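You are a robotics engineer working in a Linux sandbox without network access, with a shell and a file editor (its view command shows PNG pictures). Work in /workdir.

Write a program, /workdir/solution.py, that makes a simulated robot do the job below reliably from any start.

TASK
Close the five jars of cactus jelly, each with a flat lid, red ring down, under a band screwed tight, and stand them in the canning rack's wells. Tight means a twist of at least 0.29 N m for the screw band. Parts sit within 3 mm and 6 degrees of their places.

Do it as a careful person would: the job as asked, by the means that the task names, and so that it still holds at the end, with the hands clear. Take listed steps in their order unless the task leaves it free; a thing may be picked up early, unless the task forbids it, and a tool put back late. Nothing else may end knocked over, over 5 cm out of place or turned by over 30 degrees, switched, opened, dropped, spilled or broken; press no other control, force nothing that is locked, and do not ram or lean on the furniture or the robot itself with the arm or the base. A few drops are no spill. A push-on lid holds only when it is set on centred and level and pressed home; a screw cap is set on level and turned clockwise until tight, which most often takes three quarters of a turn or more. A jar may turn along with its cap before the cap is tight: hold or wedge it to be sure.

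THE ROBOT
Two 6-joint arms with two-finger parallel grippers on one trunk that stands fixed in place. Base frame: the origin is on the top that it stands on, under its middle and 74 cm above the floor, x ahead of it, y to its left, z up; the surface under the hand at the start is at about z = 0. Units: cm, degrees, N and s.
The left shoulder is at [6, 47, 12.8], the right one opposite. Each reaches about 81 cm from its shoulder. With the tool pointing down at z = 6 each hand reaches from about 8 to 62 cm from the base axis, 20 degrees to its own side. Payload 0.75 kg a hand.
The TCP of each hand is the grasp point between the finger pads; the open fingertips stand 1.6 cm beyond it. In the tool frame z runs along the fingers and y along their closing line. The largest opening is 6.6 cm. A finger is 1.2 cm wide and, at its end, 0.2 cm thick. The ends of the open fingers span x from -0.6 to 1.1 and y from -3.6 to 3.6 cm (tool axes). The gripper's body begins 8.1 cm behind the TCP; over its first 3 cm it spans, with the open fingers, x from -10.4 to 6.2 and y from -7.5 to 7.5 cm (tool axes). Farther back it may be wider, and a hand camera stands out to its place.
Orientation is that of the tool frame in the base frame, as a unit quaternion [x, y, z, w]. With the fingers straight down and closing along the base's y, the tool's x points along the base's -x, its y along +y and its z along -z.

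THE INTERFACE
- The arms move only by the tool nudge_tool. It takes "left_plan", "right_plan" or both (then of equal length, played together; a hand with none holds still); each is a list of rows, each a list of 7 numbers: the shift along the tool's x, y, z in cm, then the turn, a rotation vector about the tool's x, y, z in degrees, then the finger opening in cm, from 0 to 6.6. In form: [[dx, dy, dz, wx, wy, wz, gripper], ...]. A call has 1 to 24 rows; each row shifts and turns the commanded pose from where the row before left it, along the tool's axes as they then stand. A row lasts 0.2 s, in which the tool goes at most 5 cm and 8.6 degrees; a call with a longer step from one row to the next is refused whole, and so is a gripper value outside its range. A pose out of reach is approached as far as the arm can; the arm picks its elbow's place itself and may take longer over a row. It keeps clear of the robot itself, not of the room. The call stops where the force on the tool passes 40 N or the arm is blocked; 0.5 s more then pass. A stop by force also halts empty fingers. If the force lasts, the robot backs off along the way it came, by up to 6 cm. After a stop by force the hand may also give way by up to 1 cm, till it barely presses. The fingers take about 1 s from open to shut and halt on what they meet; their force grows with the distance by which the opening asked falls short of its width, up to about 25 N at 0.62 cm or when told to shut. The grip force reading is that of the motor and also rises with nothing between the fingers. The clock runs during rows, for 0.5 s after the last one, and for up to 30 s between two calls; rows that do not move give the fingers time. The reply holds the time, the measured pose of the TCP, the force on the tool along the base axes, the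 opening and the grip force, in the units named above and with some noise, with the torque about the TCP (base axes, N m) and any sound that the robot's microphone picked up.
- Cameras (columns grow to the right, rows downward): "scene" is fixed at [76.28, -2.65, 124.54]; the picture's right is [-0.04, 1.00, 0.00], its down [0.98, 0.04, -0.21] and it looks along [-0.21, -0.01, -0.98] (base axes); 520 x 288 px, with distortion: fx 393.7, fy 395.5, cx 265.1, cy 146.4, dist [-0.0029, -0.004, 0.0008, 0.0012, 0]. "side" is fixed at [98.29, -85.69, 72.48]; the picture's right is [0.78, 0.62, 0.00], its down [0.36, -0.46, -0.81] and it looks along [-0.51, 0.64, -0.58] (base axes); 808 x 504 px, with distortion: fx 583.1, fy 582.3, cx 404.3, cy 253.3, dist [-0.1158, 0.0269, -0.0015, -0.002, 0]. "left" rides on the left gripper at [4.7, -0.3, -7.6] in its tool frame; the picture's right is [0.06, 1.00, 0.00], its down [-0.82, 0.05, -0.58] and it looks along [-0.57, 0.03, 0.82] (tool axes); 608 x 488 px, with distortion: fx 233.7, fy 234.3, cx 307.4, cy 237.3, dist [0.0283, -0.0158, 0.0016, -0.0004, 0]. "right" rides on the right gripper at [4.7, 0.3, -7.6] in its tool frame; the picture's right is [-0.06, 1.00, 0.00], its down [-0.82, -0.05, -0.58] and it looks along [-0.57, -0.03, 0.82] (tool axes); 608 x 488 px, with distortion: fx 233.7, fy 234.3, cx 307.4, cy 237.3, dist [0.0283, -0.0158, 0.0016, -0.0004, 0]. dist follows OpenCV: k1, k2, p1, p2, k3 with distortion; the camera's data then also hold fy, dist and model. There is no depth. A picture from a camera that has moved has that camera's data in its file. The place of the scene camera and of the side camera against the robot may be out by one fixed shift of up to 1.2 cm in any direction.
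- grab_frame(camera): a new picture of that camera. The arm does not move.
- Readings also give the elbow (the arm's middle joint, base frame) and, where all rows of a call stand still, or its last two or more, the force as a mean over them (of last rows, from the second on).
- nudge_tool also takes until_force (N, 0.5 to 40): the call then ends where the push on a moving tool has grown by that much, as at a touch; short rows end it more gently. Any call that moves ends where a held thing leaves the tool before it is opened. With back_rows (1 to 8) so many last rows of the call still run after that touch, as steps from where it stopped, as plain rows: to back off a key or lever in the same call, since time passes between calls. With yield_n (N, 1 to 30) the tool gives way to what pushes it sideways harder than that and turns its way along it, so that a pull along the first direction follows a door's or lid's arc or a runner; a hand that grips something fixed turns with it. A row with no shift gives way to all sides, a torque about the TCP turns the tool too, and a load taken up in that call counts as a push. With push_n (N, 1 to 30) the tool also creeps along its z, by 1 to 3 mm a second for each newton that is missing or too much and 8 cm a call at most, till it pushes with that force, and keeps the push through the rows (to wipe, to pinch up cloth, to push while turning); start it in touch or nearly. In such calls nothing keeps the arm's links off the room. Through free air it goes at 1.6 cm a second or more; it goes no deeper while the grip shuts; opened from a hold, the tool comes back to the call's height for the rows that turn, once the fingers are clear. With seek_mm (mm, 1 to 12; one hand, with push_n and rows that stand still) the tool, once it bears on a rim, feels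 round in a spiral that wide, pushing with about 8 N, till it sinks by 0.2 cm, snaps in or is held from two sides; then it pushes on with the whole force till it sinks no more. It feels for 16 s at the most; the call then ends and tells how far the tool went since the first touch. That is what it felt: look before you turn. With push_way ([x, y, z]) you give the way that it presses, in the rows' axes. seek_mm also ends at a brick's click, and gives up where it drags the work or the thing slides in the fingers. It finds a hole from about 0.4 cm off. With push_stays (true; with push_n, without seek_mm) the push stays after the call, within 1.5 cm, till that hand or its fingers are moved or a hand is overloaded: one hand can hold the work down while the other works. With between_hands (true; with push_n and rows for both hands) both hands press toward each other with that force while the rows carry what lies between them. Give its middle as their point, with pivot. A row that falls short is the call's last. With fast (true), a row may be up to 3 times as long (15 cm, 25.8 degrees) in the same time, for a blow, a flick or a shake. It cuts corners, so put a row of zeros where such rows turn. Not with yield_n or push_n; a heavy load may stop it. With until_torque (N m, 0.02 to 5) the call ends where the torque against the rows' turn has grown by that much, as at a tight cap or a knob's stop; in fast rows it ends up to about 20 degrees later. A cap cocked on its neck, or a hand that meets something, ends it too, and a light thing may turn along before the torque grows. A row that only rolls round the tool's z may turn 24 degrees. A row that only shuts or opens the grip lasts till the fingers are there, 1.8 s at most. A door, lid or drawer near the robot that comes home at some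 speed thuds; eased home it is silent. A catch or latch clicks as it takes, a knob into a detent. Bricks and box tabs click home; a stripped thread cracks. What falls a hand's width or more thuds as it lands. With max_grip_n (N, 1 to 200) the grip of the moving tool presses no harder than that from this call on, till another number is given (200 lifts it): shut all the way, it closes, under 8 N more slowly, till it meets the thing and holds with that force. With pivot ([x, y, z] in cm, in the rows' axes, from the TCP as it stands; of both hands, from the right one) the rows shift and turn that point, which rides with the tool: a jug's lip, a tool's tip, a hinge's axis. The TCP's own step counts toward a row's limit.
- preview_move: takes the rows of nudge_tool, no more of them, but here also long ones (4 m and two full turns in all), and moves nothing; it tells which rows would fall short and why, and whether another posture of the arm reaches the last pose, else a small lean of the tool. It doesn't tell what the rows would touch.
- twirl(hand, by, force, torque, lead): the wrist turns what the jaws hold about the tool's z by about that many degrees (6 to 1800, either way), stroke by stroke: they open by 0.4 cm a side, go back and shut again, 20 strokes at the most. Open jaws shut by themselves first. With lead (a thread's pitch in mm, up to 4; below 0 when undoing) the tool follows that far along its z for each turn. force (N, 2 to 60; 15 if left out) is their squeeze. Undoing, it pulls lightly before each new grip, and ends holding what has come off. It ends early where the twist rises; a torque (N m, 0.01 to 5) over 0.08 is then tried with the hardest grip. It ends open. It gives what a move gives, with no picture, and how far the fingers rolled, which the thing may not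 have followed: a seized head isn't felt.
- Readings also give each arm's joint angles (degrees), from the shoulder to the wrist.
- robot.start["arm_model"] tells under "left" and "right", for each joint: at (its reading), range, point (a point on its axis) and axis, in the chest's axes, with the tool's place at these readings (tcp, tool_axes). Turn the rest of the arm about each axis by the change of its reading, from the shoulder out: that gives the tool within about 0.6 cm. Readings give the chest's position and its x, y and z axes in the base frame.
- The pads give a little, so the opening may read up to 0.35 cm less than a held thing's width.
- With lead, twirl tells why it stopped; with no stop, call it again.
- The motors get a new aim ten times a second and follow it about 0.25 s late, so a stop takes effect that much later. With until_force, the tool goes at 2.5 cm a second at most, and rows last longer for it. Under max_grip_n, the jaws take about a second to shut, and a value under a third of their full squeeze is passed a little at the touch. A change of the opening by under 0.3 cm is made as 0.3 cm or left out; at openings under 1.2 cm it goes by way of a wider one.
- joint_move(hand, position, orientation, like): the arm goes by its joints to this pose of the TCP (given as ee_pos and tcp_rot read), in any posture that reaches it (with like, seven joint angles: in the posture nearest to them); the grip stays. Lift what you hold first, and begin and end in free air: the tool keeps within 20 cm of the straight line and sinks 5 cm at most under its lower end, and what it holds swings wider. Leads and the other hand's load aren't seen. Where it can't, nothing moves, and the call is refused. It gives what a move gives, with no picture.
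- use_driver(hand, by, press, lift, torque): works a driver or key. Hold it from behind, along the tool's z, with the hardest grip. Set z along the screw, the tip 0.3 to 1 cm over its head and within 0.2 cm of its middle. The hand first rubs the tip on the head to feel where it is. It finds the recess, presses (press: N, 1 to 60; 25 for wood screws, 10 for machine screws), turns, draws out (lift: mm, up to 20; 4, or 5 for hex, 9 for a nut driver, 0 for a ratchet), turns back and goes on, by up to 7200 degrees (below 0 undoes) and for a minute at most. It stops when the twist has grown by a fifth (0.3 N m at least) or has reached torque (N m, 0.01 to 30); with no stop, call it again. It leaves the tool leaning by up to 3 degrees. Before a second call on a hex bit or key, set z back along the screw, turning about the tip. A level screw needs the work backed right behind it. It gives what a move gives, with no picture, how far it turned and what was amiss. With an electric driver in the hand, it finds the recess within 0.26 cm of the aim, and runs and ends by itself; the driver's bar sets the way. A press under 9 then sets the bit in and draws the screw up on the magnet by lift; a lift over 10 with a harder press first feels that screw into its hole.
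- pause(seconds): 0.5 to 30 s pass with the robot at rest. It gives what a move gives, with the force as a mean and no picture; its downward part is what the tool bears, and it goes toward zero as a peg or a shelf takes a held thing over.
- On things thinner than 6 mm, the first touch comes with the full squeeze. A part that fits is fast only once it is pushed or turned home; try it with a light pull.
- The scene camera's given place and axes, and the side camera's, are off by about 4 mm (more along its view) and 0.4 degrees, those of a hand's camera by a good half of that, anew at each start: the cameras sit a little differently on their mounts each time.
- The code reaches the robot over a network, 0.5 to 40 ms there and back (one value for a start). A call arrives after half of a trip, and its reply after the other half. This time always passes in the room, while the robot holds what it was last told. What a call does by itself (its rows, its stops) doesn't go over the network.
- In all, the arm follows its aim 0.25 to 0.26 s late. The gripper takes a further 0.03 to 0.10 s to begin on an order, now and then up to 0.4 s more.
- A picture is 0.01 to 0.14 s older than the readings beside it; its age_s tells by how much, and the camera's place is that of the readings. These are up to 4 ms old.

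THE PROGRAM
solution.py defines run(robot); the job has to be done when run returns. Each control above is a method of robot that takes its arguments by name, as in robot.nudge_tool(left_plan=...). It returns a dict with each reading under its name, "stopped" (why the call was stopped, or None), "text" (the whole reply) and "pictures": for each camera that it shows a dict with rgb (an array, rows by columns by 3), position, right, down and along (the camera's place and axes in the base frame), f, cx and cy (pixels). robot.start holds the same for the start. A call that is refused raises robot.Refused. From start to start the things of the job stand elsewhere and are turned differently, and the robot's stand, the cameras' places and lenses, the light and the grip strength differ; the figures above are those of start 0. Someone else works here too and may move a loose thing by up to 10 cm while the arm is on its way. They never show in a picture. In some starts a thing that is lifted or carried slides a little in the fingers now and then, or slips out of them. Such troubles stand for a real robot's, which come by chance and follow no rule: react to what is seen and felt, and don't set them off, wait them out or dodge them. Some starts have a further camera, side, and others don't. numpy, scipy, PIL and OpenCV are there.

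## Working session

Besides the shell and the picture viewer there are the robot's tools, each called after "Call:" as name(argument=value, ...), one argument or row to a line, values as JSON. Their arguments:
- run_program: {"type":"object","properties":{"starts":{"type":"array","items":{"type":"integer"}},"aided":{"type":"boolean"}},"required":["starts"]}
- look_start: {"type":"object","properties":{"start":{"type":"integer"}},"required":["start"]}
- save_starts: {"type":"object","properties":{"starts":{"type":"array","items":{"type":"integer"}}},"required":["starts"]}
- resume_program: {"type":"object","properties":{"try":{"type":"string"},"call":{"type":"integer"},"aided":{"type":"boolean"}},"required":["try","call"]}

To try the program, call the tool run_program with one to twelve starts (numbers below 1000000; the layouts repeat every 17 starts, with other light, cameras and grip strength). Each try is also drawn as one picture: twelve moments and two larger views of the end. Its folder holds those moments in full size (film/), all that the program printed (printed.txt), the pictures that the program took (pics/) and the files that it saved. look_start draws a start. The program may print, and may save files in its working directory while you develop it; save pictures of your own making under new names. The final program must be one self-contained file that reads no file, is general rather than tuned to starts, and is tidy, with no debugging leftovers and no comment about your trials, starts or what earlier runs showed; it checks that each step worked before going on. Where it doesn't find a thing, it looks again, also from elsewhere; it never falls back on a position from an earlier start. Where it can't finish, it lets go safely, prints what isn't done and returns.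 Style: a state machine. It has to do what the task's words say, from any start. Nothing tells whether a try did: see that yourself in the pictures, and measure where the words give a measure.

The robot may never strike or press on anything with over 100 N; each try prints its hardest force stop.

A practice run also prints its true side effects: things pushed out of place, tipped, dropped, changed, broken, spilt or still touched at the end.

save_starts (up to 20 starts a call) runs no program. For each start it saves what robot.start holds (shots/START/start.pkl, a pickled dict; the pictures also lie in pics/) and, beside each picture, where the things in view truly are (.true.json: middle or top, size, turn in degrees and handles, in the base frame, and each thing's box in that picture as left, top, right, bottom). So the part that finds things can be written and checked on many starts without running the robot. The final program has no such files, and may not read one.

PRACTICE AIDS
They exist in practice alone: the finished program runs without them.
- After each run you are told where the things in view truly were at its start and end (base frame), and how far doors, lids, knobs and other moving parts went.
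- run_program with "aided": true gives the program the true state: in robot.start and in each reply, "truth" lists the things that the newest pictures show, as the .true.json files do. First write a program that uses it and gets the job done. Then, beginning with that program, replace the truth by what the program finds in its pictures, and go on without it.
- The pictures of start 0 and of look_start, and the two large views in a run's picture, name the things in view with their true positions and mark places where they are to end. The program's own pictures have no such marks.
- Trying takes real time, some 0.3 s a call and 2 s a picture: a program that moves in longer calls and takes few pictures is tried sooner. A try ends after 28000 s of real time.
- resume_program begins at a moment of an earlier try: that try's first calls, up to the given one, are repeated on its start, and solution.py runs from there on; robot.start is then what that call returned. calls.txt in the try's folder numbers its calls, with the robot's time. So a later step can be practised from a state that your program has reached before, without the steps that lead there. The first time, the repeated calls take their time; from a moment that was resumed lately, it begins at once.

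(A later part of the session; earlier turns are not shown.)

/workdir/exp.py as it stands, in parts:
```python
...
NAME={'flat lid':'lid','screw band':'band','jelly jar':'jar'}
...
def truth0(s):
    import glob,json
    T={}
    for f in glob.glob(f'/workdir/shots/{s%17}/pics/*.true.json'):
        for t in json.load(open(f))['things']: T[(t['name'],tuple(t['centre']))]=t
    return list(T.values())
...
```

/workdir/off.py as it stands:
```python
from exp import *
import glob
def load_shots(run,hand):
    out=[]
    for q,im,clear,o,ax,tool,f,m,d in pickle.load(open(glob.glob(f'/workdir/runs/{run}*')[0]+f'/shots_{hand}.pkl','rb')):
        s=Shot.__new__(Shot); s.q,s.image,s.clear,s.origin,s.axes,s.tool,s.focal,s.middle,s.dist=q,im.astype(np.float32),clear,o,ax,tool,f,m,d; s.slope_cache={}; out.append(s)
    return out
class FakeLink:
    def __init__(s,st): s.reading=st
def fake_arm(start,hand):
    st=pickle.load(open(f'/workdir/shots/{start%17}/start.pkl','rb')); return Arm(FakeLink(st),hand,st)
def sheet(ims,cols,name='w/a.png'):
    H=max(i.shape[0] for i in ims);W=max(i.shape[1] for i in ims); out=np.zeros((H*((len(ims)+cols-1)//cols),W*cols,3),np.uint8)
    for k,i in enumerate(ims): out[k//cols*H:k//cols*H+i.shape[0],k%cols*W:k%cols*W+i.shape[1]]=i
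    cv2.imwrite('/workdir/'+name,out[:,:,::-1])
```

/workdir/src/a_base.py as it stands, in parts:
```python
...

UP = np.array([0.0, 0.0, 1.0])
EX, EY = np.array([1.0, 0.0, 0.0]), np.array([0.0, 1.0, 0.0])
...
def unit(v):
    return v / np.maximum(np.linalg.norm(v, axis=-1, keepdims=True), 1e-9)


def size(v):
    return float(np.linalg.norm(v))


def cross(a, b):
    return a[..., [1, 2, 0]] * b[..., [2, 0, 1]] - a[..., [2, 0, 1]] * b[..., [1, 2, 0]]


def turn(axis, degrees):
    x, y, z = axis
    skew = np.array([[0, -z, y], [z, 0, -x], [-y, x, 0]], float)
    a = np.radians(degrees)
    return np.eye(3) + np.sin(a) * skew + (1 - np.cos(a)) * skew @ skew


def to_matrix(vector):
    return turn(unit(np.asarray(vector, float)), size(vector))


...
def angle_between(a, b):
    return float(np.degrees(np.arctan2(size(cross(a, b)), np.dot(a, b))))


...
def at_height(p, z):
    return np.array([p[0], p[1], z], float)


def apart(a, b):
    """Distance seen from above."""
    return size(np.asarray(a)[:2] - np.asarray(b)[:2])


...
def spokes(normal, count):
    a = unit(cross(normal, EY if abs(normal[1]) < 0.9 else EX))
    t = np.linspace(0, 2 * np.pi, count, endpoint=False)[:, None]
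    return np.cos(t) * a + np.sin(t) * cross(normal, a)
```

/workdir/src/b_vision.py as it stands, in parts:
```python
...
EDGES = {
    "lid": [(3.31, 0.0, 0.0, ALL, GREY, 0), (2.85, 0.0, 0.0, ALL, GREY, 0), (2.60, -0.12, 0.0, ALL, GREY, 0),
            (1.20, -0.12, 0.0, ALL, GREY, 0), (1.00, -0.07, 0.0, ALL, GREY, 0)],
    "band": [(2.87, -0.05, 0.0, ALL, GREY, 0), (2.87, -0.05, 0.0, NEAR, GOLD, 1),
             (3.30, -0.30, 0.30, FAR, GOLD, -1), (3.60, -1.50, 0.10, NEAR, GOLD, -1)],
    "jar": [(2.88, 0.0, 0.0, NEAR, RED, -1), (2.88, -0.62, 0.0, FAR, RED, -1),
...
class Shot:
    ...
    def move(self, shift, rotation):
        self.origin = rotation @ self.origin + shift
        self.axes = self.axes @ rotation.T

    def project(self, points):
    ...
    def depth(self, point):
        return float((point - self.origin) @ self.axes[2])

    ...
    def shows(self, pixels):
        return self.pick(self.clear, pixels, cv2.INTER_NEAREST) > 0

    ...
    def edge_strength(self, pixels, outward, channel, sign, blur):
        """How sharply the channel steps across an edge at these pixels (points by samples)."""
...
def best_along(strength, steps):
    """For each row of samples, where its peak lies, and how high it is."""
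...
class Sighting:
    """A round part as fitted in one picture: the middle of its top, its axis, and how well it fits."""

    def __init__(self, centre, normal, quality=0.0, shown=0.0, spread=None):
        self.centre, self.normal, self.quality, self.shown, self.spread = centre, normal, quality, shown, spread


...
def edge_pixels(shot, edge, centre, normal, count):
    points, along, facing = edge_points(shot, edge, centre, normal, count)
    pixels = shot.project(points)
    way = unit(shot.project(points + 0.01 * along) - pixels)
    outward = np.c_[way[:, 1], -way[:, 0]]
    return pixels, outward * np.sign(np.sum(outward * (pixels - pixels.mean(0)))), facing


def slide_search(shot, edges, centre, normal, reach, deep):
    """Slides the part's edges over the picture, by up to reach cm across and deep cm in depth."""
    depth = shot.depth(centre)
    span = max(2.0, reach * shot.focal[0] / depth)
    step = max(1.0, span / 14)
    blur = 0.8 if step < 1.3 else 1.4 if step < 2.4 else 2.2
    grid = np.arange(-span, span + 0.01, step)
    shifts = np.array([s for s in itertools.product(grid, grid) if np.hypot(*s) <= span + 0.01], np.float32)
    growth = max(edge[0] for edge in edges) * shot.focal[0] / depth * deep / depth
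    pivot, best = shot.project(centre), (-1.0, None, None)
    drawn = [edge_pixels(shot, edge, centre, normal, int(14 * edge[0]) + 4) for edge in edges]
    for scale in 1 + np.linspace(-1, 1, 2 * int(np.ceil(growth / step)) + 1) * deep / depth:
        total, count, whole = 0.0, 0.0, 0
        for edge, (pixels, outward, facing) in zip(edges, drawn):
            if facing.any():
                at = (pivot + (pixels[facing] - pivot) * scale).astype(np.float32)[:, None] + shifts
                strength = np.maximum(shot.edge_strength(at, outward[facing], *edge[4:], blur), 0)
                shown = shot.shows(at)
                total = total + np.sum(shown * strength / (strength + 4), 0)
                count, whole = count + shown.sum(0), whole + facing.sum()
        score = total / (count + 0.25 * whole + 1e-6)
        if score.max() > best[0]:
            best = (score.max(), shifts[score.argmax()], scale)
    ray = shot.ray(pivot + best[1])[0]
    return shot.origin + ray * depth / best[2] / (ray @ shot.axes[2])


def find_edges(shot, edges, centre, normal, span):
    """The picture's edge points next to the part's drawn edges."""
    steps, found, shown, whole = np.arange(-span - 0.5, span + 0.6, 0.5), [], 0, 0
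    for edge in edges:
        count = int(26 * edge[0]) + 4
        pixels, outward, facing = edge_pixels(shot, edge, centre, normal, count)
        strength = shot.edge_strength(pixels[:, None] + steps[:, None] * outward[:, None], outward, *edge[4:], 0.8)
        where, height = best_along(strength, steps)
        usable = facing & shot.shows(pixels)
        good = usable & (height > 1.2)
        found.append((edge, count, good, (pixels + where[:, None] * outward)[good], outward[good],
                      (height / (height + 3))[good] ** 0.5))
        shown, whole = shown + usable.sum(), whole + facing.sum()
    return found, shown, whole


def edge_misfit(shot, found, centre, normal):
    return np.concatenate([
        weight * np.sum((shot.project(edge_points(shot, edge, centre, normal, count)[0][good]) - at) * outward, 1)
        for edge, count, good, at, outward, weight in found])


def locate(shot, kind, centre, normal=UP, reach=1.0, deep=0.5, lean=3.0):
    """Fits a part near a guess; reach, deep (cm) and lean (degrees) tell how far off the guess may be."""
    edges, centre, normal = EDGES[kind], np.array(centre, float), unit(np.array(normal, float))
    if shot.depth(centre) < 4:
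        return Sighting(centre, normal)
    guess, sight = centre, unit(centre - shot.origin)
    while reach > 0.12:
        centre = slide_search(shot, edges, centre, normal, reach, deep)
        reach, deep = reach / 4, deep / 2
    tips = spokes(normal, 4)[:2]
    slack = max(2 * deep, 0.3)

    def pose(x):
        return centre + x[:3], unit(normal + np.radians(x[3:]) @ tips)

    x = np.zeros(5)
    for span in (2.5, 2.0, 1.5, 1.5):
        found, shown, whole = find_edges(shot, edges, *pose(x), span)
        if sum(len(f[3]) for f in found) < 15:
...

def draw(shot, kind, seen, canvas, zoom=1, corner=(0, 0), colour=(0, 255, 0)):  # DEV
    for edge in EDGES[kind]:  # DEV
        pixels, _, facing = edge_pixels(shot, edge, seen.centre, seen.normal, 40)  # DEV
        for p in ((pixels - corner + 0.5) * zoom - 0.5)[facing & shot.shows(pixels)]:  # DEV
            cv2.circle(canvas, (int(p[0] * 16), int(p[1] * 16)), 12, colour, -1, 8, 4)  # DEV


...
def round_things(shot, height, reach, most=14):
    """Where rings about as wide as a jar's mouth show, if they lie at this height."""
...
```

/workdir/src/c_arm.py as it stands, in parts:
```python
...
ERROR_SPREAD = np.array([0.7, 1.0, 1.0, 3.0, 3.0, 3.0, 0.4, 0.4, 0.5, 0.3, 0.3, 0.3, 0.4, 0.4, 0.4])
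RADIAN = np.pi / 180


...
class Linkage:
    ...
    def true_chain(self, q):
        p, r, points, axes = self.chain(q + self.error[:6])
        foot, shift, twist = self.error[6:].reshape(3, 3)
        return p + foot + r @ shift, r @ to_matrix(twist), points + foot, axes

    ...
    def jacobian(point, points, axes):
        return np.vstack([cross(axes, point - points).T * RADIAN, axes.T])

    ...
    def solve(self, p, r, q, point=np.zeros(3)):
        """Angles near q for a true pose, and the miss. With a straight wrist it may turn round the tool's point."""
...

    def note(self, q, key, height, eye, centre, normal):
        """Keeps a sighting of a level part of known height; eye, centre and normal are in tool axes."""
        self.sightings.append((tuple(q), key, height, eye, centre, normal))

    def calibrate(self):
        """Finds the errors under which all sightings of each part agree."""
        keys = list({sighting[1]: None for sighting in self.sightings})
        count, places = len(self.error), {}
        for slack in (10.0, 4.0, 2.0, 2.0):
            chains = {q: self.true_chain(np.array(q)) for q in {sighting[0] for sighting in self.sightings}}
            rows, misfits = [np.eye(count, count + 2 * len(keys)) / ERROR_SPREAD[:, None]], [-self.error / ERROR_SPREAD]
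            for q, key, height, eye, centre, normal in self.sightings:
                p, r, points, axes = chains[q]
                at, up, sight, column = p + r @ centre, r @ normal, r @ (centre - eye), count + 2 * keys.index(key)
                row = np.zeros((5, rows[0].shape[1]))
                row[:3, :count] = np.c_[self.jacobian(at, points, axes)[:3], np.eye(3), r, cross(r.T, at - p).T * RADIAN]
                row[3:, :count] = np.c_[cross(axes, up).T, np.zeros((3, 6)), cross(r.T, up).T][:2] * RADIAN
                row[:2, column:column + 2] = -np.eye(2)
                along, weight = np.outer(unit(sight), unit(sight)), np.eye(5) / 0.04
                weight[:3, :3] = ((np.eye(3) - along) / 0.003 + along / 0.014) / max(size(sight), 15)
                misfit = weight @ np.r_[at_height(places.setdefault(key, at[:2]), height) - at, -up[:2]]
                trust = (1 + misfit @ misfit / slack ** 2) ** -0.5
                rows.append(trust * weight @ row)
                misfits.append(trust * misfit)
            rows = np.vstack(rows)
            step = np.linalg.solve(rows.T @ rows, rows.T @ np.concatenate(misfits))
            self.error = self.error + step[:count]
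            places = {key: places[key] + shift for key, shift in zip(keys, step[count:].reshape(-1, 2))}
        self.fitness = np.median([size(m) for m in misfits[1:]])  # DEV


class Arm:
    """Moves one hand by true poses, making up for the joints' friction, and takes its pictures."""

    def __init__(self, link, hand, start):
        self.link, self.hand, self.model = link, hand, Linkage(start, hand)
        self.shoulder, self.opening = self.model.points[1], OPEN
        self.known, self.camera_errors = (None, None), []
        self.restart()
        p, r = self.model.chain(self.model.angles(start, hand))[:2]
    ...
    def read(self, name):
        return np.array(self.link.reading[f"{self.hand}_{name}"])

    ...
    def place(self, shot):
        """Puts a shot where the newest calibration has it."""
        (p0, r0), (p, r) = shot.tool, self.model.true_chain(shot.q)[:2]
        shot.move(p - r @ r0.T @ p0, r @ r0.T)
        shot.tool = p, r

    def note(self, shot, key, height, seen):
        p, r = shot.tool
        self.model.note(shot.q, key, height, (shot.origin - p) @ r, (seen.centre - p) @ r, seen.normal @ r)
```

View /workdir/w/a.png

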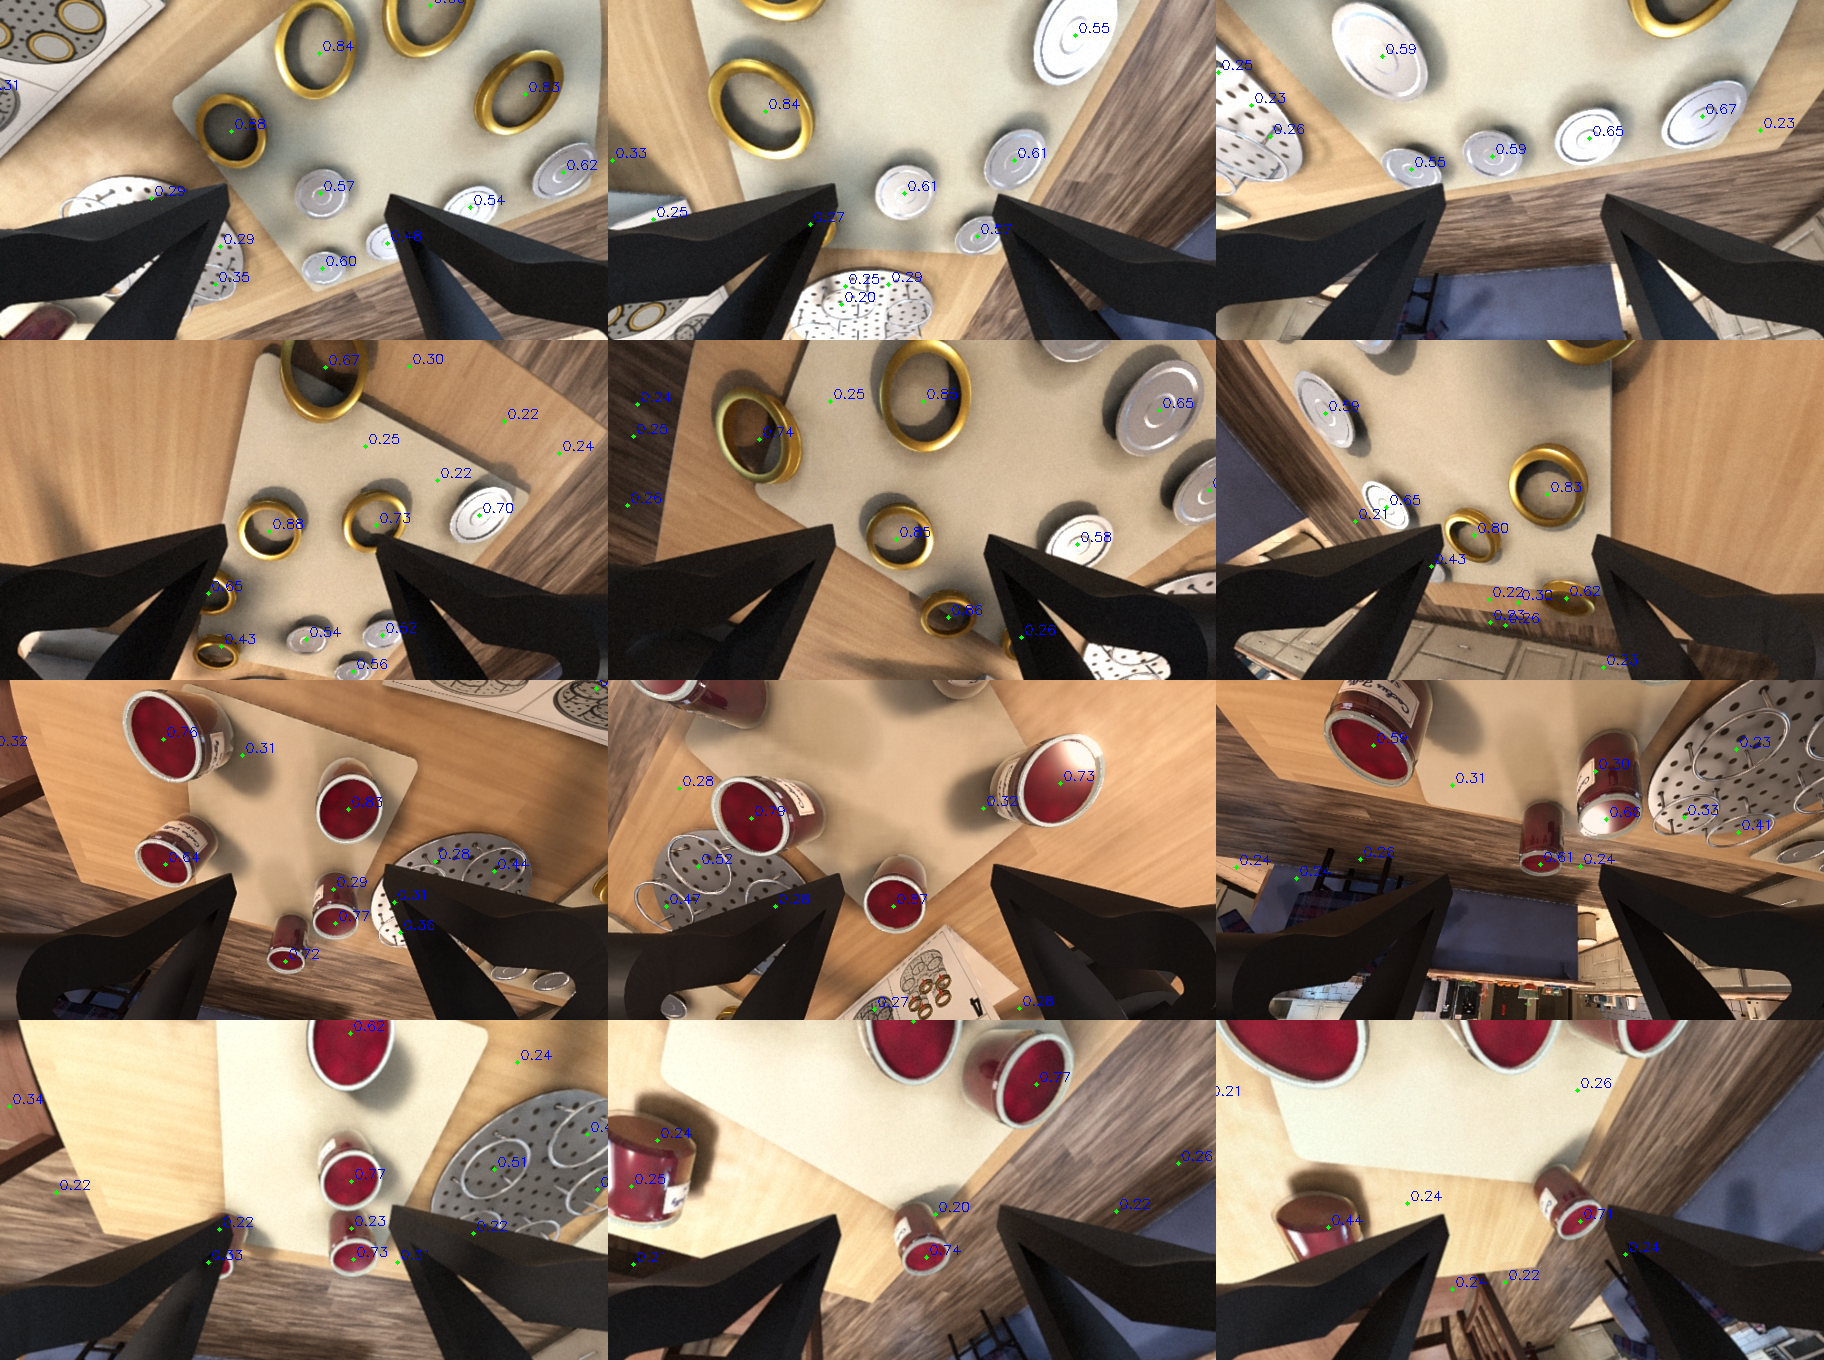

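```bash
cd /workdir && python - <<'EOF'
p='src/b_vision.py'; s=open(p).read()
a=s.index('def find_edges'); b=s.index('def draw(')
s=s[:a]+'''def find_edges(shot, edges, centre, normal, span):
    """Points of the part's edges in view: place, outward way in the picture, the real edge's offset, its strength."""
    steps, found, whole = np.arange(-span - 0.5, span + 0.6, 0.5), [], 0
    for edge in edges:
        points, pixels, outward, facing = edge_pixels(shot, edge, centre, normal, int(26 * edge[0]) + 4)
        strength = shot.edge_strength(pixels[:, None] + steps[:, None] * outward[:, None], outward, *edge[4:], 0.8)
        found.append(np.column_stack([points, outward, *best_along(strength, steps)])[facing & shot.shows(pixels)])
        whole += facing.sum()
    shot.edge_ids = np.concatenate([[i] * len(f) for i, f in enumerate(found)])  # DEV
    found = np.vstack(found)
    return found[:, :3], found[:, 3:5], found[:, 5], found[:, 6], len(found) / whole


def locate(shot, kind, centre, normal=UP, reach=1.0, deep=0.5, lean=3.0):
    """Fits a part near a guess; reach, deep (cm) and lean (degrees) tell how far off the guess may be."""
    edges, centre, normal = EDGES[kind], np.array(centre, float), unit(np.array(normal, float))
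    if shot.depth(centre) < 4:
        return Sighting(centre, normal)
    guess, sight, tips, slack = centre, unit(centre - shot.origin), spokes(normal, 4)[:2], max(deep, 0.05)
    while reach > 0.12:
        centre = slide_search(shot, edges, centre, normal, reach, deep)
        reach, deep = reach / 4, deep / 2
    prior = np.vstack([np.r_[0.4 * sight / slack, 0, 0], np.eye(5)[3:] * 1.5 / lean, np.eye(5)[:3] * 0.3])
    for span in (2.5, 2.5, 2.0, 1.5, 1.5):
        points, outward, offset, strength, shown = find_edges(shot, edges, centre, normal, span)
        if np.sum(strength > 1.2) < 15:
            return Sighting(centre, normal, 0.0, shown)
        pixels = shot.project(points)
        moves = np.sum((shot.project(points + 0.01 * np.eye(3)[:, None]) - pixels) * outward, 2).T / 0.01
        rows = np.c_[moves, -((points - centre) @ tips.T) * (moves @ normal)[:, None] * RADIAN]
        drift = np.r_[prior[:3] @ np.r_[guess - centre, -(tips @ normal) / RADIAN], 0, 0, 0]
        sure, x = np.where(strength > 1.2, np.abs(strength) / (np.abs(strength) + 3), 0), np.zeros(5)
        for scale in np.array([4, 2, 1, 1, 1]) * span / 4:
            weighted = rows.T * sure / (1 + ((rows @ x - offset) / scale) ** 2)
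            x = np.linalg.solve(weighted @ rows + prior.T @ prior, weighted @ offset + prior.T @ drift)
        centre, normal = centre + x[:3], unit(normal + RADIAN * x[3:] @ tips)
    return Sighting(centre, normal, np.mean((sure > 0) & (np.abs(rows @ x - offset) < 0.7)), shown)


'''+s[b:]
s=s.replace("    return pixels, outward * np.sign","    return points, pixels, outward * np.sign")
s=s.replace("for edge, (pixels, outward, facing) in zip(edges, drawn):","for edge, (_, pixels, outward, facing) in zip(edges, drawn):")
s=s.replace("pixels, _, facing = edge_pixels(shot, edge, seen","_, pixels, _, facing = edge_pixels(shot, edge, seen")
s=s.replace('''quality=0.0, shown=0.0, spread=None):
        self.centre, self.normal, self.quality, self.shown, self.spread = centre, normal, quality, shown, spread''','''quality=0.0, shown=0.0):
        self.centre, self.normal, self.quality, self.shown = centre, normal, quality, shown''')
s+='''

def colour_shares(shot, centre, normal, radii):
    """The shares of red, gold and grey on circles round a point."""
    colours = shot.colours(centre + np.multiply.outer(radii, spokes(normal, 36)).reshape(-1, 3))
    if len(colours) < 10:
        return 0.0, 0.0, 0.0
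    r, g, b = colours.T + 4
    red = (g < 0.55 * r) & (b > 0.75 * g)
    gold = (b < 0.56 * g) & (g > 0.6 * r)
    grey = np.minimum(b, g) > 0.72 * r
    return red.mean(), gold.mean(), grey.mean()
'''
open(p,'w').write(s)
p='src/c_arm.py'; s=open(p).read(); s=s.replace("RADIAN = np.pi / 180\n",""); open(p,'w').write(s)
p='src/a_base.py'; s=open(p).read(); s=s.replace("UP = np.array","RADIAN = np.pi / 180\nUP = np.array"); open(p,'w').write(s)
EOF
cat > t2.py <<'EOF'
from off import *
for s,h,idx in ((0,'left',(0,3)),(1,'left',(1,2)),(8,'right',(0,2,4))):
    S=load_shots(f'010_start{s}',h); a=fake_arm(s,h)
    for i in idx:
        sh=S[i]; a.place(sh); P,sc=round_things(sh,2.6 if h=='left' else 10.6,36); print(s,h,i)
        for p,c in zip(P,sc):
            if c<.4: continue
            out=[]; t=time.time()
            for k in (('lid','band') if h=='left' else ('jar',)):
                o=locate(sh,k,p,reach=1,deep=.12*size(p-sh.origin),lean=8); out.append('%s q%.2f s%.2f z%.1f t%.0f'%(k,o.quality,o.shown,o.centre[2],angle_between(o.normal,UP)))
            print('  %.2f d%.0f'%(c,size(p-sh.origin)),np.array(colour_shares(sh,p,UP,[.6,1.4,2.1])),np.array(colour_shares(sh,p,UP,[3.0,3.2,3.4])),out,'%.2f'%(time.time()-t))
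EOF
python t2.py
```

```text
0 left 0
  0.88 d28 [0.   0.   0.96] [0.   0.93 0.  ] ['lid q0.38 s1.00 z4.3 t2', 'band q0.55 s1.00 z1.8 t3'] 0.08
  0.84 d27 [0.   0.   0.97] [0.   0.58 0.16] ['lid q0.48 s0.95 z4.6 t1', 'band q0.64 s0.92 z2.1 t2'] 0.10
  0.83 d34 [0.   0.06 0.85] [0.   0.61 0.15] ['lid q0.39 s1.00 z4.4 t2', 'band q0.76 s1.00 z1.8 t2'] 0.10
  0.66 d29 [0.   0.   0.98] [0.   0.7  0.07] ['lid q0.46 s0.50 z4.0 t2', 'band q0.74 s0.51 z3.1 t4'] 0.15
  0.62 d41 [0. 0. 1.] [0. 0. 1.] ['lid q0.52 s1.00 z2.7 t2', 'band q0.43 s1.00 z6.3 t2'] 0.07
  0.60 d36 [0. 0. 1.] [0. 0. 1.] ['lid q0.29 s1.00 z6.7 t2', 'band q0.41 s1.00 z6.3 t2'] 0.04
  0.57 d29 [0. 0. 1.] [0. 0. 1.] ['lid q0.46 s1.00 z2.7 t4', 'band q0.38 s1.00 z6.0 t6'] 0.05
  0.54 d36 [0. 0. 1.] [0. 0. 1.] ['lid q0.58 s0.53 z3.4 t2', 'band q0.48 s0.55 z6.5 t2'] 0.05
  0.48 d35 [0. 0. 1.] [0. 0. 1.] ['lid q0.43 s0.40 z6.7 t5', 'band q0.51 s0.50 z6.1 t1'] 0.04
0 left 3
  0.84 d24 [0. 0. 1.] [0.   0.58 0.14] ['lid q0.39 s1.00 z4.4 t3', 'band q0.66 s1.00 z2.2 t3'] 0.13
  0.61 d26 [0. 0. 1.] [0. 0. 1.] ['lid q0.52 s1.00 z2.8 t1', 'band q0.34 s1.00 z5.7 t1'] 0.06
  0.61 d28 [0. 0. 1.] [0. 0. 1.] ['lid q0.60 s0.98 z2.6 t2', 'band q0.47 s0.93 z5.6 t1'] 0.07
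  0.57 d32 [0. 0. 1.] [0. 0. 1.] ['lid q0.42 s0.75 z6.0 t3', 'band q0.44 s0.74 z5.2 t3'] 0.05
  0.55 d27 [0. 0. 1.] [0. 0. 1.] ['lid q0.62 s0.79 z2.4 t0', 'band q0.55 s0.68 z5.7 t1'] 0.16
1 left 1
  0.88 d28 [0.  0.  0.1] [0.   0.75 0.17] ['lid q0.39 s1.00 z4.6 t9', 'band q0.62 s1.00 z2.2 t6'] 0.06
  0.73 d28 [0.   0.   0.16] [0.   0.76 0.07] ['lid q0.41 s0.83 z4.0 t5', 'band q0.59 s0.84 z1.1 t5'] 0.06
  0.70 d33 [0. 0. 1.] [0.   0.   0.91] ['lid q0.48 s1.00 z1.4 t2', 'band q0.55 s1.00 z5.2 t2'] 0.07
  0.67 d25 [0.   0.   0.24] [0.   0.83 0.  ] ['lid q0.35 s0.70 z2.9 t2', 'band q0.55 s0.68 z1.3 t4'] 0.14
  0.65 d35 [0.   0.   0.74] [0.   0.88 0.  ] ['lid q0.39 s0.47 z0.1 t4', 'band q0.67 s0.43 z4.7 t2'] 0.05
  0.56 d47 [0. 0. 1.] [0. 0. 1.] ['lid q0.37 s1.00 z6.9 t4', 'band q0.47 s1.00 z7.1 t1'] 0.04
  0.54 d39 [0. 0. 1.] [0.   0.   0.99] ['lid q0.37 s1.00 z4.1 t5', 'band q0.35 s1.00 z5.9 t6'] 0.04
  0.52 d40 [0. 0. 1.] [0. 0. 1.] ['lid q0.38 s0.78 z5.2 t4', 'band q0.50 s0.67 z6.6 t1'] 0.04
  0.43 d43 [0.   0.39 0.  ] [0.   0.29 0.03] ['lid q0.32 s1.00 z4.7 t4', 'band q0.42 s1.00 z2.4 t5'] 0.04
1 left 2
  0.86 d33 [0.  0.  0.3] [0.   0.84 0.  ] ['lid q0.39 s1.00 z2.8 t2', 'band q0.65 s1.00 z2.6 t4'] 0.05
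  0.85 d26 [0.   0.   0.14] [0.   0.74 0.03] ['lid q0.38 s1.00 z3.9 t4', 'band q0.60 s1.00 z2.3 t2'] 0.06
  0.85 d23 [0.   0.   0.12] [0.   0.79 0.08] ['lid q0.36 s0.96 z3.9 t7', 'band q0.70 s0.94 z1.7 t1'] 0.13
  0.74 d27 [0.   0.12 0.12] [0.   0.53 0.  ] ['lid q0.31 s1.00 z1.7 t9', 'band q0.39 s1.00 z0.7 t10'] 0.12
  0.65 d30 [0. 0. 1.] [0.   0.   0.94] ['lid q0.70 s1.00 z2.3 t4', 'band q0.42 s1.00 z5.6 t3'] 0.16
  0.58 d31 [0. 0. 1.] [0. 0. 1.] ['lid q0.67 s0.69 z3.3 t3', 'band q0.46 s0.65 z5.4 t1'] 0.07
  0.50 d36 [0. 0. 1.] [0.   0.   0.81] ['lid q0.51 s0.50 z3.2 t4', 'band q0.44 s0.60 z5.9 t4'] 0.12
8 right 0
  0.83 d26 [1. 0. 0.] [0.   0.   0.69] ['jar q0.67 s1.00 z10.7 t3'] 0.03
  0.77 d33 [0.85 0.   0.  ] [0.   0.   0.74] ['jar q0.58 s1.00 z9.5 t5'] 0.02
  0.76 d27 [1. 0. 0.] [0.   0.   0.29] ['jar q0.69 s1.00 z9.5 t5'] 0.04
  0.72 d39 [0.91 0.   0.06] [0.01 0.   0.57] ['jar q0.46 s1.00 z6.9 t5'] 0.01
  0.64 d32 [0.94 0.   0.02] [0.01 0.   0.24] ['jar q0.58 s0.95 z7.8 t2'] 0.02
  0.44 d36 [0.   0.   0.87] [0.  0.  0.9] ['jar q0.35 s0.59 z11.1 t1'] 0.02
8 right 2
  0.87 d25 [1. 0. 0.] [0.02 0.   0.83] ['jar q0.66 s1.00 z11.4 t4'] 0.03
  0.79 d27 [1. 0. 0.] [0.01 0.   0.81] ['jar q0.77 s1.00 z11.1 t4'] 0.03
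  0.73 d24 [0.67 0.   0.1 ] [0.   0.   0.34] ['jar q0.84 s1.00 z10.0 t5'] 0.04
  0.52 d33 [0.  0.  0.9] [0.   0.   0.88] ['jar q0.31 s1.00 z8.9 t2'] 0.03
  0.47 d40 [0.   0.   0.56] [0.   0.   0.73] ['jar q0.56 s0.50 z8.0 t6'] 0.02
8 right 4
  0.66 d29 [0.16 0.   0.61] [0.04 0.   0.77] ['jar q0.61 s1.00 z10.8 t6'] 0.02
  0.61 d35 [0.9  0.   0.05] [0.   0.   0.56] ['jar q0.52 s1.00 z9.0 t5'] 0.02
  0.59 d24 [0.81 0.   0.11] [0.05 0.   0.25] ['jar q0.83 s1.00 z8.5 t7'] 0.05
  0.41 d40 [0.   0.   0.19] [0.   0.   0.48] ['jar q0.40 s1.00 z10.1 t2'] 0.02
```

```bash
cd /workdir && python - <<'EOF'
p='src/c_arm.py'; s=open(p).read()
a=s.index('    def note(self, q, key'); b=s.index('class Arm:')
s=s[:a]+'''    def calibrate(self):
        """Finds the errors under which all sightings of each part agree, with level tops at their usual heights."""
        heights = dict(sighting[1:3] for sighting in self.sightings)
        keys, count, places = list(heights), len(self.error), {}
        for slack in (10.0, 4.0, 2.0, 2.0, 2.0):
            chains = {q: self.true_chain(np.array(q)) for q in {sighting[0] for sighting in self.sightings}}
            basis, rows, misfits = np.eye(count + 3 * len(keys)), [], []
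            for q, key, _, eye, centre, normal in self.sightings:
                p, r, points, axes = chains[q]
                at, up, sight, column = p + r @ centre, r @ normal, r @ (centre - eye), count + 3 * keys.index(key)
                row, weight = np.zeros((5, len(basis))), np.eye(5) / 0.05
                row[:3, :count] = np.c_[self.jacobian(at, points, axes)[:3], np.eye(3), r, cross(r.T, at - p).T * RADIAN]
                row[3:, :count] = np.c_[cross(axes, up).T, np.zeros((3, 6)), cross(r.T, up).T][:2] * RADIAN
                row[:3, column:column + 3] = -np.eye(3)
                far = max(size(sight), 15)
                weight[:3, :3] = np.vstack([spokes(unit(sight), 4)[:2] / (0.0025 * far), unit(sight) / (0.0007 * far ** 2)])
                rows.append(weight @ row)
                misfits.append(weight @ np.r_[places.setdefault(key, at) - at, -up[:2]])
            rows = np.vstack([*rows, basis[count + 2::3] / 0.1])
            misfits = np.concatenate([*misfits, [(heights[key] - places[key][2]) / 0.1 for key in keys]])
            weighted, prior = rows.T / (1 + (misfits / slack) ** 2), basis[:count] / ERROR_SPREAD[:, None]
            step = np.linalg.solve(weighted @ rows + prior.T @ prior, weighted @ misfits - prior.T @ (self.error / ERROR_SPREAD))
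            self.error = self.error + step[:count]
            places = {key: places[key] + shift for key, shift in zip(keys, step[count:].reshape(-1, 3))}
        self.fitness = np.median(np.abs(misfits[:5 * len(self.sightings)].reshape(-1, 5)), 0)  # DEV
        return places


'''+s[b:]
s=s.replace("self.model.note(shot.q, key, height, (shot.origin - p) @ r, (seen.centre - p) @ r, seen.normal @ r)","self.model.sightings.append((tuple(shot.q), key, height, (shot.origin - p) @ r, (seen.centre - p) @ r, seen.normal @ r))")
open(p,'w').write(s)
EOF
cat > src/d_find.py <<'EOF'


# ---------------------------------------------------------------- finding the parts

USUAL_TOP = {"lid": 2.58, "band": 2.65, "jar": 10.6}


def kind_by_colour(shot, centre, normal=UP):
    red, _, grey = colour_shares(shot, centre, normal, [0.6, 1.4, 2.1])
    _, gold_rim, grey_rim = colour_shares(shot, centre, normal, [3.0, 3.2, 3.4])
    if gold_rim > 0.35:
        return "band"
    if red > 0.15:
        return "jar"
    return "lid" if min(grey, grey_rim) > 0.5 else None


def parts_in(shot, kinds, rough=False):
    """The parts of these kinds that a picture shows: (kind, sighting). Rough, while the camera's tilt is unknown."""
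    found = []
    for centre, score in zip(*round_things(shot, USUAL_TOP[kinds[0]], 36)):
        kind, distance = kind_by_colour(shot, centre), size(centre - shot.origin)
        if score > 0.45 and kind in kinds:
            deep = 0.1 * distance if rough else 1.2
            seen = locate(shot, kind, centre, UP, 1.0, deep, 8.0)
            if seen.quality > 0.35 and seen.shown > 0.4:
                found.append((kind, seen))
    return found


def on_plane(shot, point, height):
    """Where the line of sight through a point meets a level plane."""
    way = point - shot.origin
    return shot.origin + way * (height - shot.origin[2]) / way[2]


def adjust(arm, shots, kinds, label):
    """Calibrates an arm by pictures of the parts as they lie; gives each part's kind and place."""
    earlier, places = list(arm.model.sightings), {}
    for rough in (True, False):
        arm.model.sightings = list(earlier)
        for shot in shots:
            arm.place(shot)
            for kind, seen in parts_in(shot, kinds, rough):
                at = on_plane(shot, seen.centre, USUAL_TOP[kind])
                near = [key for key in places if key[:2] == (label, kind) and apart(places[key], at) < 4.5]
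                key = near[0] if near else (label, kind, shot.q.tobytes(), at.tobytes())
                if seen.shown > 0.6 and size(at - shot.origin) < (33 if rough else 38):
                    arm.note(shot, key, USUAL_TOP[kind], seen)
            if rough and arm.model.sightings:
                places = arm.model.calibrate()
    return arm.model.calibrate() if arm.model.sightings else {}
EOF
cat > t3.py <<'EOF'
from off import *
def align(places,T,verbose=False):
    A=[];B=[]
    for k,p in places.items():
        L=[t for t in T if NAME.get(t['name'])==k[1]]; t=min(L,key=lambda t:apart(t['centre'],p))
        if apart(t['centre'],p)<4 and not t['tilt']: A.append(p);B.append(at_height(t['centre'],USUAL_TOP[k[1]]))
        else: print('  extra',k[1],p,t['tilt'])
    A=np.array(A);B=np.array(B); a=A[:,0]+1j*A[:,1]; b=B[:,0]+1j*B[:,1]; w=np.vdot(a-a.mean(),b-b.mean())/np.vdot(a-a.mean(),a-a.mean())
    e=(a-a.mean())*w/abs(w)+b.mean()-b
    print('   n',len(A),'shift',np.round(b.mean()-a.mean(),2),'rot %.2f scale %.4f'%(np.degrees(np.angle(w)),abs(w)),'res',np.abs(e),'z',A[:,2]-B[:,2])
if __name__=='__main__':
  for s in (0,1,8):
    for h in ('left','right'):
        S=load_shots(f'010_start{s}',h); a=fake_arm(s,h); t=time.time()
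        P=adjust(a,S,('lid','band') if h=='left' else ('jar',),0)
        print(s,h,len(a.model.sightings),a.model.error,a.model.fitness,'%.1fs'%(time.time()-t)); align(P,truth0(s))
EOF
python t3.py
```

```text
0 left 45 [ 0.12  0.75 -0.57 -0.07  0.05 -0.35  0.   -0.    0.27  0.13  0.09 -0.12 -0.04 -0.05  0.01] [0.35 0.29 0.51 0.23 0.38] 4.3s
  extra band [32.79 51.28  2.62] 12
   n 9 shift (0.02-0.02j) rot 0.18 scale 0.9985 res [0.18 0.05 0.12 0.09 0.05 0.03 0.04 0.07 0.01] z [ 0.04  0.01 -0.01 -0.01  0.01  0.   -0.01 -0.04  0.02]
0 right 23 [-0.04 -0.41  0.24 -2.46 -0.83  2.74  0.    0.   -0.1   0.11 -0.14 -0.03 -0.15 -0.38  0.05] [0.47 0.3  1.1  0.25 0.4 ] 2.3s
   n 4 shift (-0.27+0.91j) rot 0.93 scale 0.9959 res [0.09 0.12 0.05 0.03] z [ 0.   -0.01 -0.01  0.03]
1 left 45 [-0.32  1.31 -0.48 -2.76 -2.09 -0.63  0.    0.    0.53 -0.13  0.05 -0.31  0.07 -0.05  0.01] [0.47 0.38 0.92 0.39 0.55] 4.2s
  extra band [42.86 48.69  2.6 ] 14
   n 10 shift (-1.2-1.31j) rot -1.35 scale 1.0086 res [0.21 0.14 0.29 0.17 0.16 0.11 0.2  0.19 0.61 0.24] z [ 0.05  0.01 -0.04 -0.03 -0.02  0.   -0.02  0.05  0.    0.02]
1 right 26 [ 0.12  0.16  0.12 -1.29  0.83 -1.24 -0.    0.    0.4  -0.    0.11 -0.06 -0.17 -0.13 -0.02] [0.37 0.39 0.64 0.38 0.27] 2.3s
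   n 5 shift (0.13+0.27j) rot 0.10 scale 0.9881 res [0.05 0.14 0.11 0.23 0.18] z [-0.02 -0.08  0.05  0.1  -0.06]
8 left 46 [-0.19  0.77 -0.53  2.06 -1.05 -0.14  0.   -0.    0.32  0.14 -0.16 -0.24  0.06 -0.16  0.  ] [0.43 0.38 0.68 0.53 0.53] 4.3s
   n 10 shift (-0.24+0.75j) rot 0.41 scale 0.9986 res [0.03 0.16 0.17 0.24 0.2  0.12 0.14 0.09 0.09 0.41] z [ 0.02  0.01 -0.01 -0.03 -0.16  0.02 -0.01  0.    0.07  0.02]
8 right 27 [ 0.02 -0.39  0.52 -4.78 -1.38 -1.87  0.   -0.    0.01 -0.17  0.02  0.03  0.16 -0.42 -0.03] [0.24 0.35 0.36 0.28 0.21] 2.2s
   n 7 shift (-0.48+1.82j) rot 1.67 scale 0.9970 res [0.08 0.09 0.05 0.07 0.03 0.06 0.08] z [-0.02  0.03 -0.01  0.02 -0.01 -0.02 -0.  ]
```

```bash
cd /workdir && cat > t4.py <<'EOF'
from off import *
import off,lib,sys
D=[]
for s in (0,1,8):
    T=[t for t in truth0(s) if t['name'] in NAME and not t['tilt']]
    for h in ('left','right'):
        S=load_shots(f'010_start{s}',h); a=fake_arm(s,h); P=adjust(a,S,('lid','band') if h=='left' else ('jar',),0)
        A=[];B=[]
        for k,p in P.items():
            t=min([t for t in T if NAME[t['name']]==k[1]],key=lambda t:apart(t['centre'],p))
            if apart(t['centre'],p)<4: A.append(p[0]+1j*p[1]);B.append(t['centre'][0]+1j*t['centre'][1])
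        A=np.array(A);B=np.array(B); w=np.vdot(A-A.mean(),B-B.mean()); w/=abs(w); d=B.mean()-w*A.mean()
        for sh in S:
            a.place(sh); sh.move(np.array([d.real,d.imag,0]),turn(UP,np.degrees(np.angle(w))))
            parts=[(NAME[t['name']],at_height(t['centre'],USUAL_TOP[NAME[t['name']]])) for t in T if (NAME[t['name']]=='jar')==(h=='right')]
            parts=[(k,c) for k,c in parts if size(c-sh.origin)<33 and sh.depth(c)>8 and sh.shows(sh.project(c+3*spokes(UP,20))).mean()>.6]
            if len(parts)>=2: D.append((sh,parts))
print(len(D))
ids={}
for k in EDGES:
    for i in range(len(EDGES[k])): ids[k,i]=len(ids)
nE=len(ids)*3
for it in range(8):
    span=[4,3,2.5,2,1.5,1.5,1.5,1.5][it]; N=nE+6*len(D); H=np.zeros((N,N)); g=np.zeros(N); stats={k:[] for k in ids}
    for j,(sh,parts) in enumerate(D):
        for k,c in parts:
            pts,outw,offs,st,_=find_edges(sh,EDGES[k],c,UP,span); e=np.array([ids[k,int(i)] for i in sh.edge_ids])
            mv=np.sum((sh.project(pts+.01*np.eye(3)[:,None])-sh.project(pts))*outw,2).T/.01
            J=np.zeros((len(pts),N)); rad=unit((pts-c)*[1,1,0]); r=np.arange(len(pts))
            if it>=2: J[r,3*e]=np.sum(mv*rad,1); J[r,3*e+1]=mv[:,2]
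            J[:,nE+6*j:nE+6*j+3]=-mv; J[:,nE+6*j+3:nE+6*j+6]=-cross(pts-c*0-sh.origin,mv)*RADIAN
            w=np.where(st>1.2,st/(np.abs(st)+3),0)/(1+(offs/(span/3))**2)
            H+=J.T@(J*w[:,None]); g+=J.T@(w*offs)
            for ee in set(e): stats[list(ids)[ee]]+=list(zip(offs[e==ee],st[e==ee]))
    pr=np.r_[[30,30,1e6]*len(ids),[3]*(6*len(D))].astype(float); pr[3*ids['band',1]+1]=1e7; pr[3*ids['jar',0]+1]=1e7
    x=np.linalg.solve(H+np.diag(pr),g)
    for j,(sh,parts) in enumerate(D):
        v=x[nE+6*j:nE+6*j+6]; sh.origin=sh.origin+v[:3]; sh.axes=sh.axes@to_matrix(v[3:]).T
    for (k,i),n in ids.items():
        e=list(EDGES[k][i]); e[0]+=x[3*n]; e[1]+=x[3*n+1]; EDGES[k][i]=tuple(e)
for (k,i),n in ids.items():
    a=np.array(stats[k,i]); print(k,np.array(EDGES[k][i][:3]),EDGES[k][i][3:],'n',len(a),'close %.2f'%np.mean((abs(a[:,0])<.7)&(a[:,1]>1.2)),'med str %.1f'%np.median(a[:,1]),'mad %.2f'%np.median(abs(a[a[:,1]>1.2,0])))
EOF
python t4.py
```

```text
53
lid [ 3.37 -0.    0.  ] (0, 0, 0) n 3936 close 0.76 med str 11.1 mad 0.34
lid [2.87 0.05 0.  ] (0, 0, 0) n 3461 close 0.58 med str 4.3 mad 0.23
lid [ 2.56 -0.04  0.  ] (0, 0, 0) n 3158 close 0.74 med str 5.0 mad 0.29
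lid [ 1.23 -0.05  0.  ] (0, 0, 0) n 1650 close 0.59 med str 2.3 mad 0.29
lid [ 0.95 -0.04  0.  ] (0, 0, 0) n 1320 close 0.59 med str 2.3 mad 0.33
band [2.8  0.03 0.  ] (0, 0, 0) n 4439 close 0.73 med str 19.2 mad 0.34
band [ 2.78 -0.05  0.  ] (1, 2, 1) n 1677 close 0.62 med str 12.7 mad 0.42
band [ 3.29 -0.12  0.3 ] (-1, 2, -1) n 3261 close 0.51 med str 11.8 mad 0.49
band [ 3.51 -1.39  0.1 ] (1, 2, -1) n 1876 close 0.77 med str 12.8 mad 0.33
jar [2.81 0.   0.  ] (1, 1, -1) n 2221 close 0.86 med str 21.3 mad 0.26
jar [ 2.82 -0.71  0.  ] (-1, 1, -1) n 2946 close 0.84 med str 19.3 mad 0.30
jar [ 3.2  -0.56  0.  ] (1, 0, 0) n 2433 close 0.84 med str 18.1 mad 0.27
jar [ 3.2  -0.01  0.  ] (-1, 0, 0) n 3340 close 0.86 med str 11.1 mad 0.22
```

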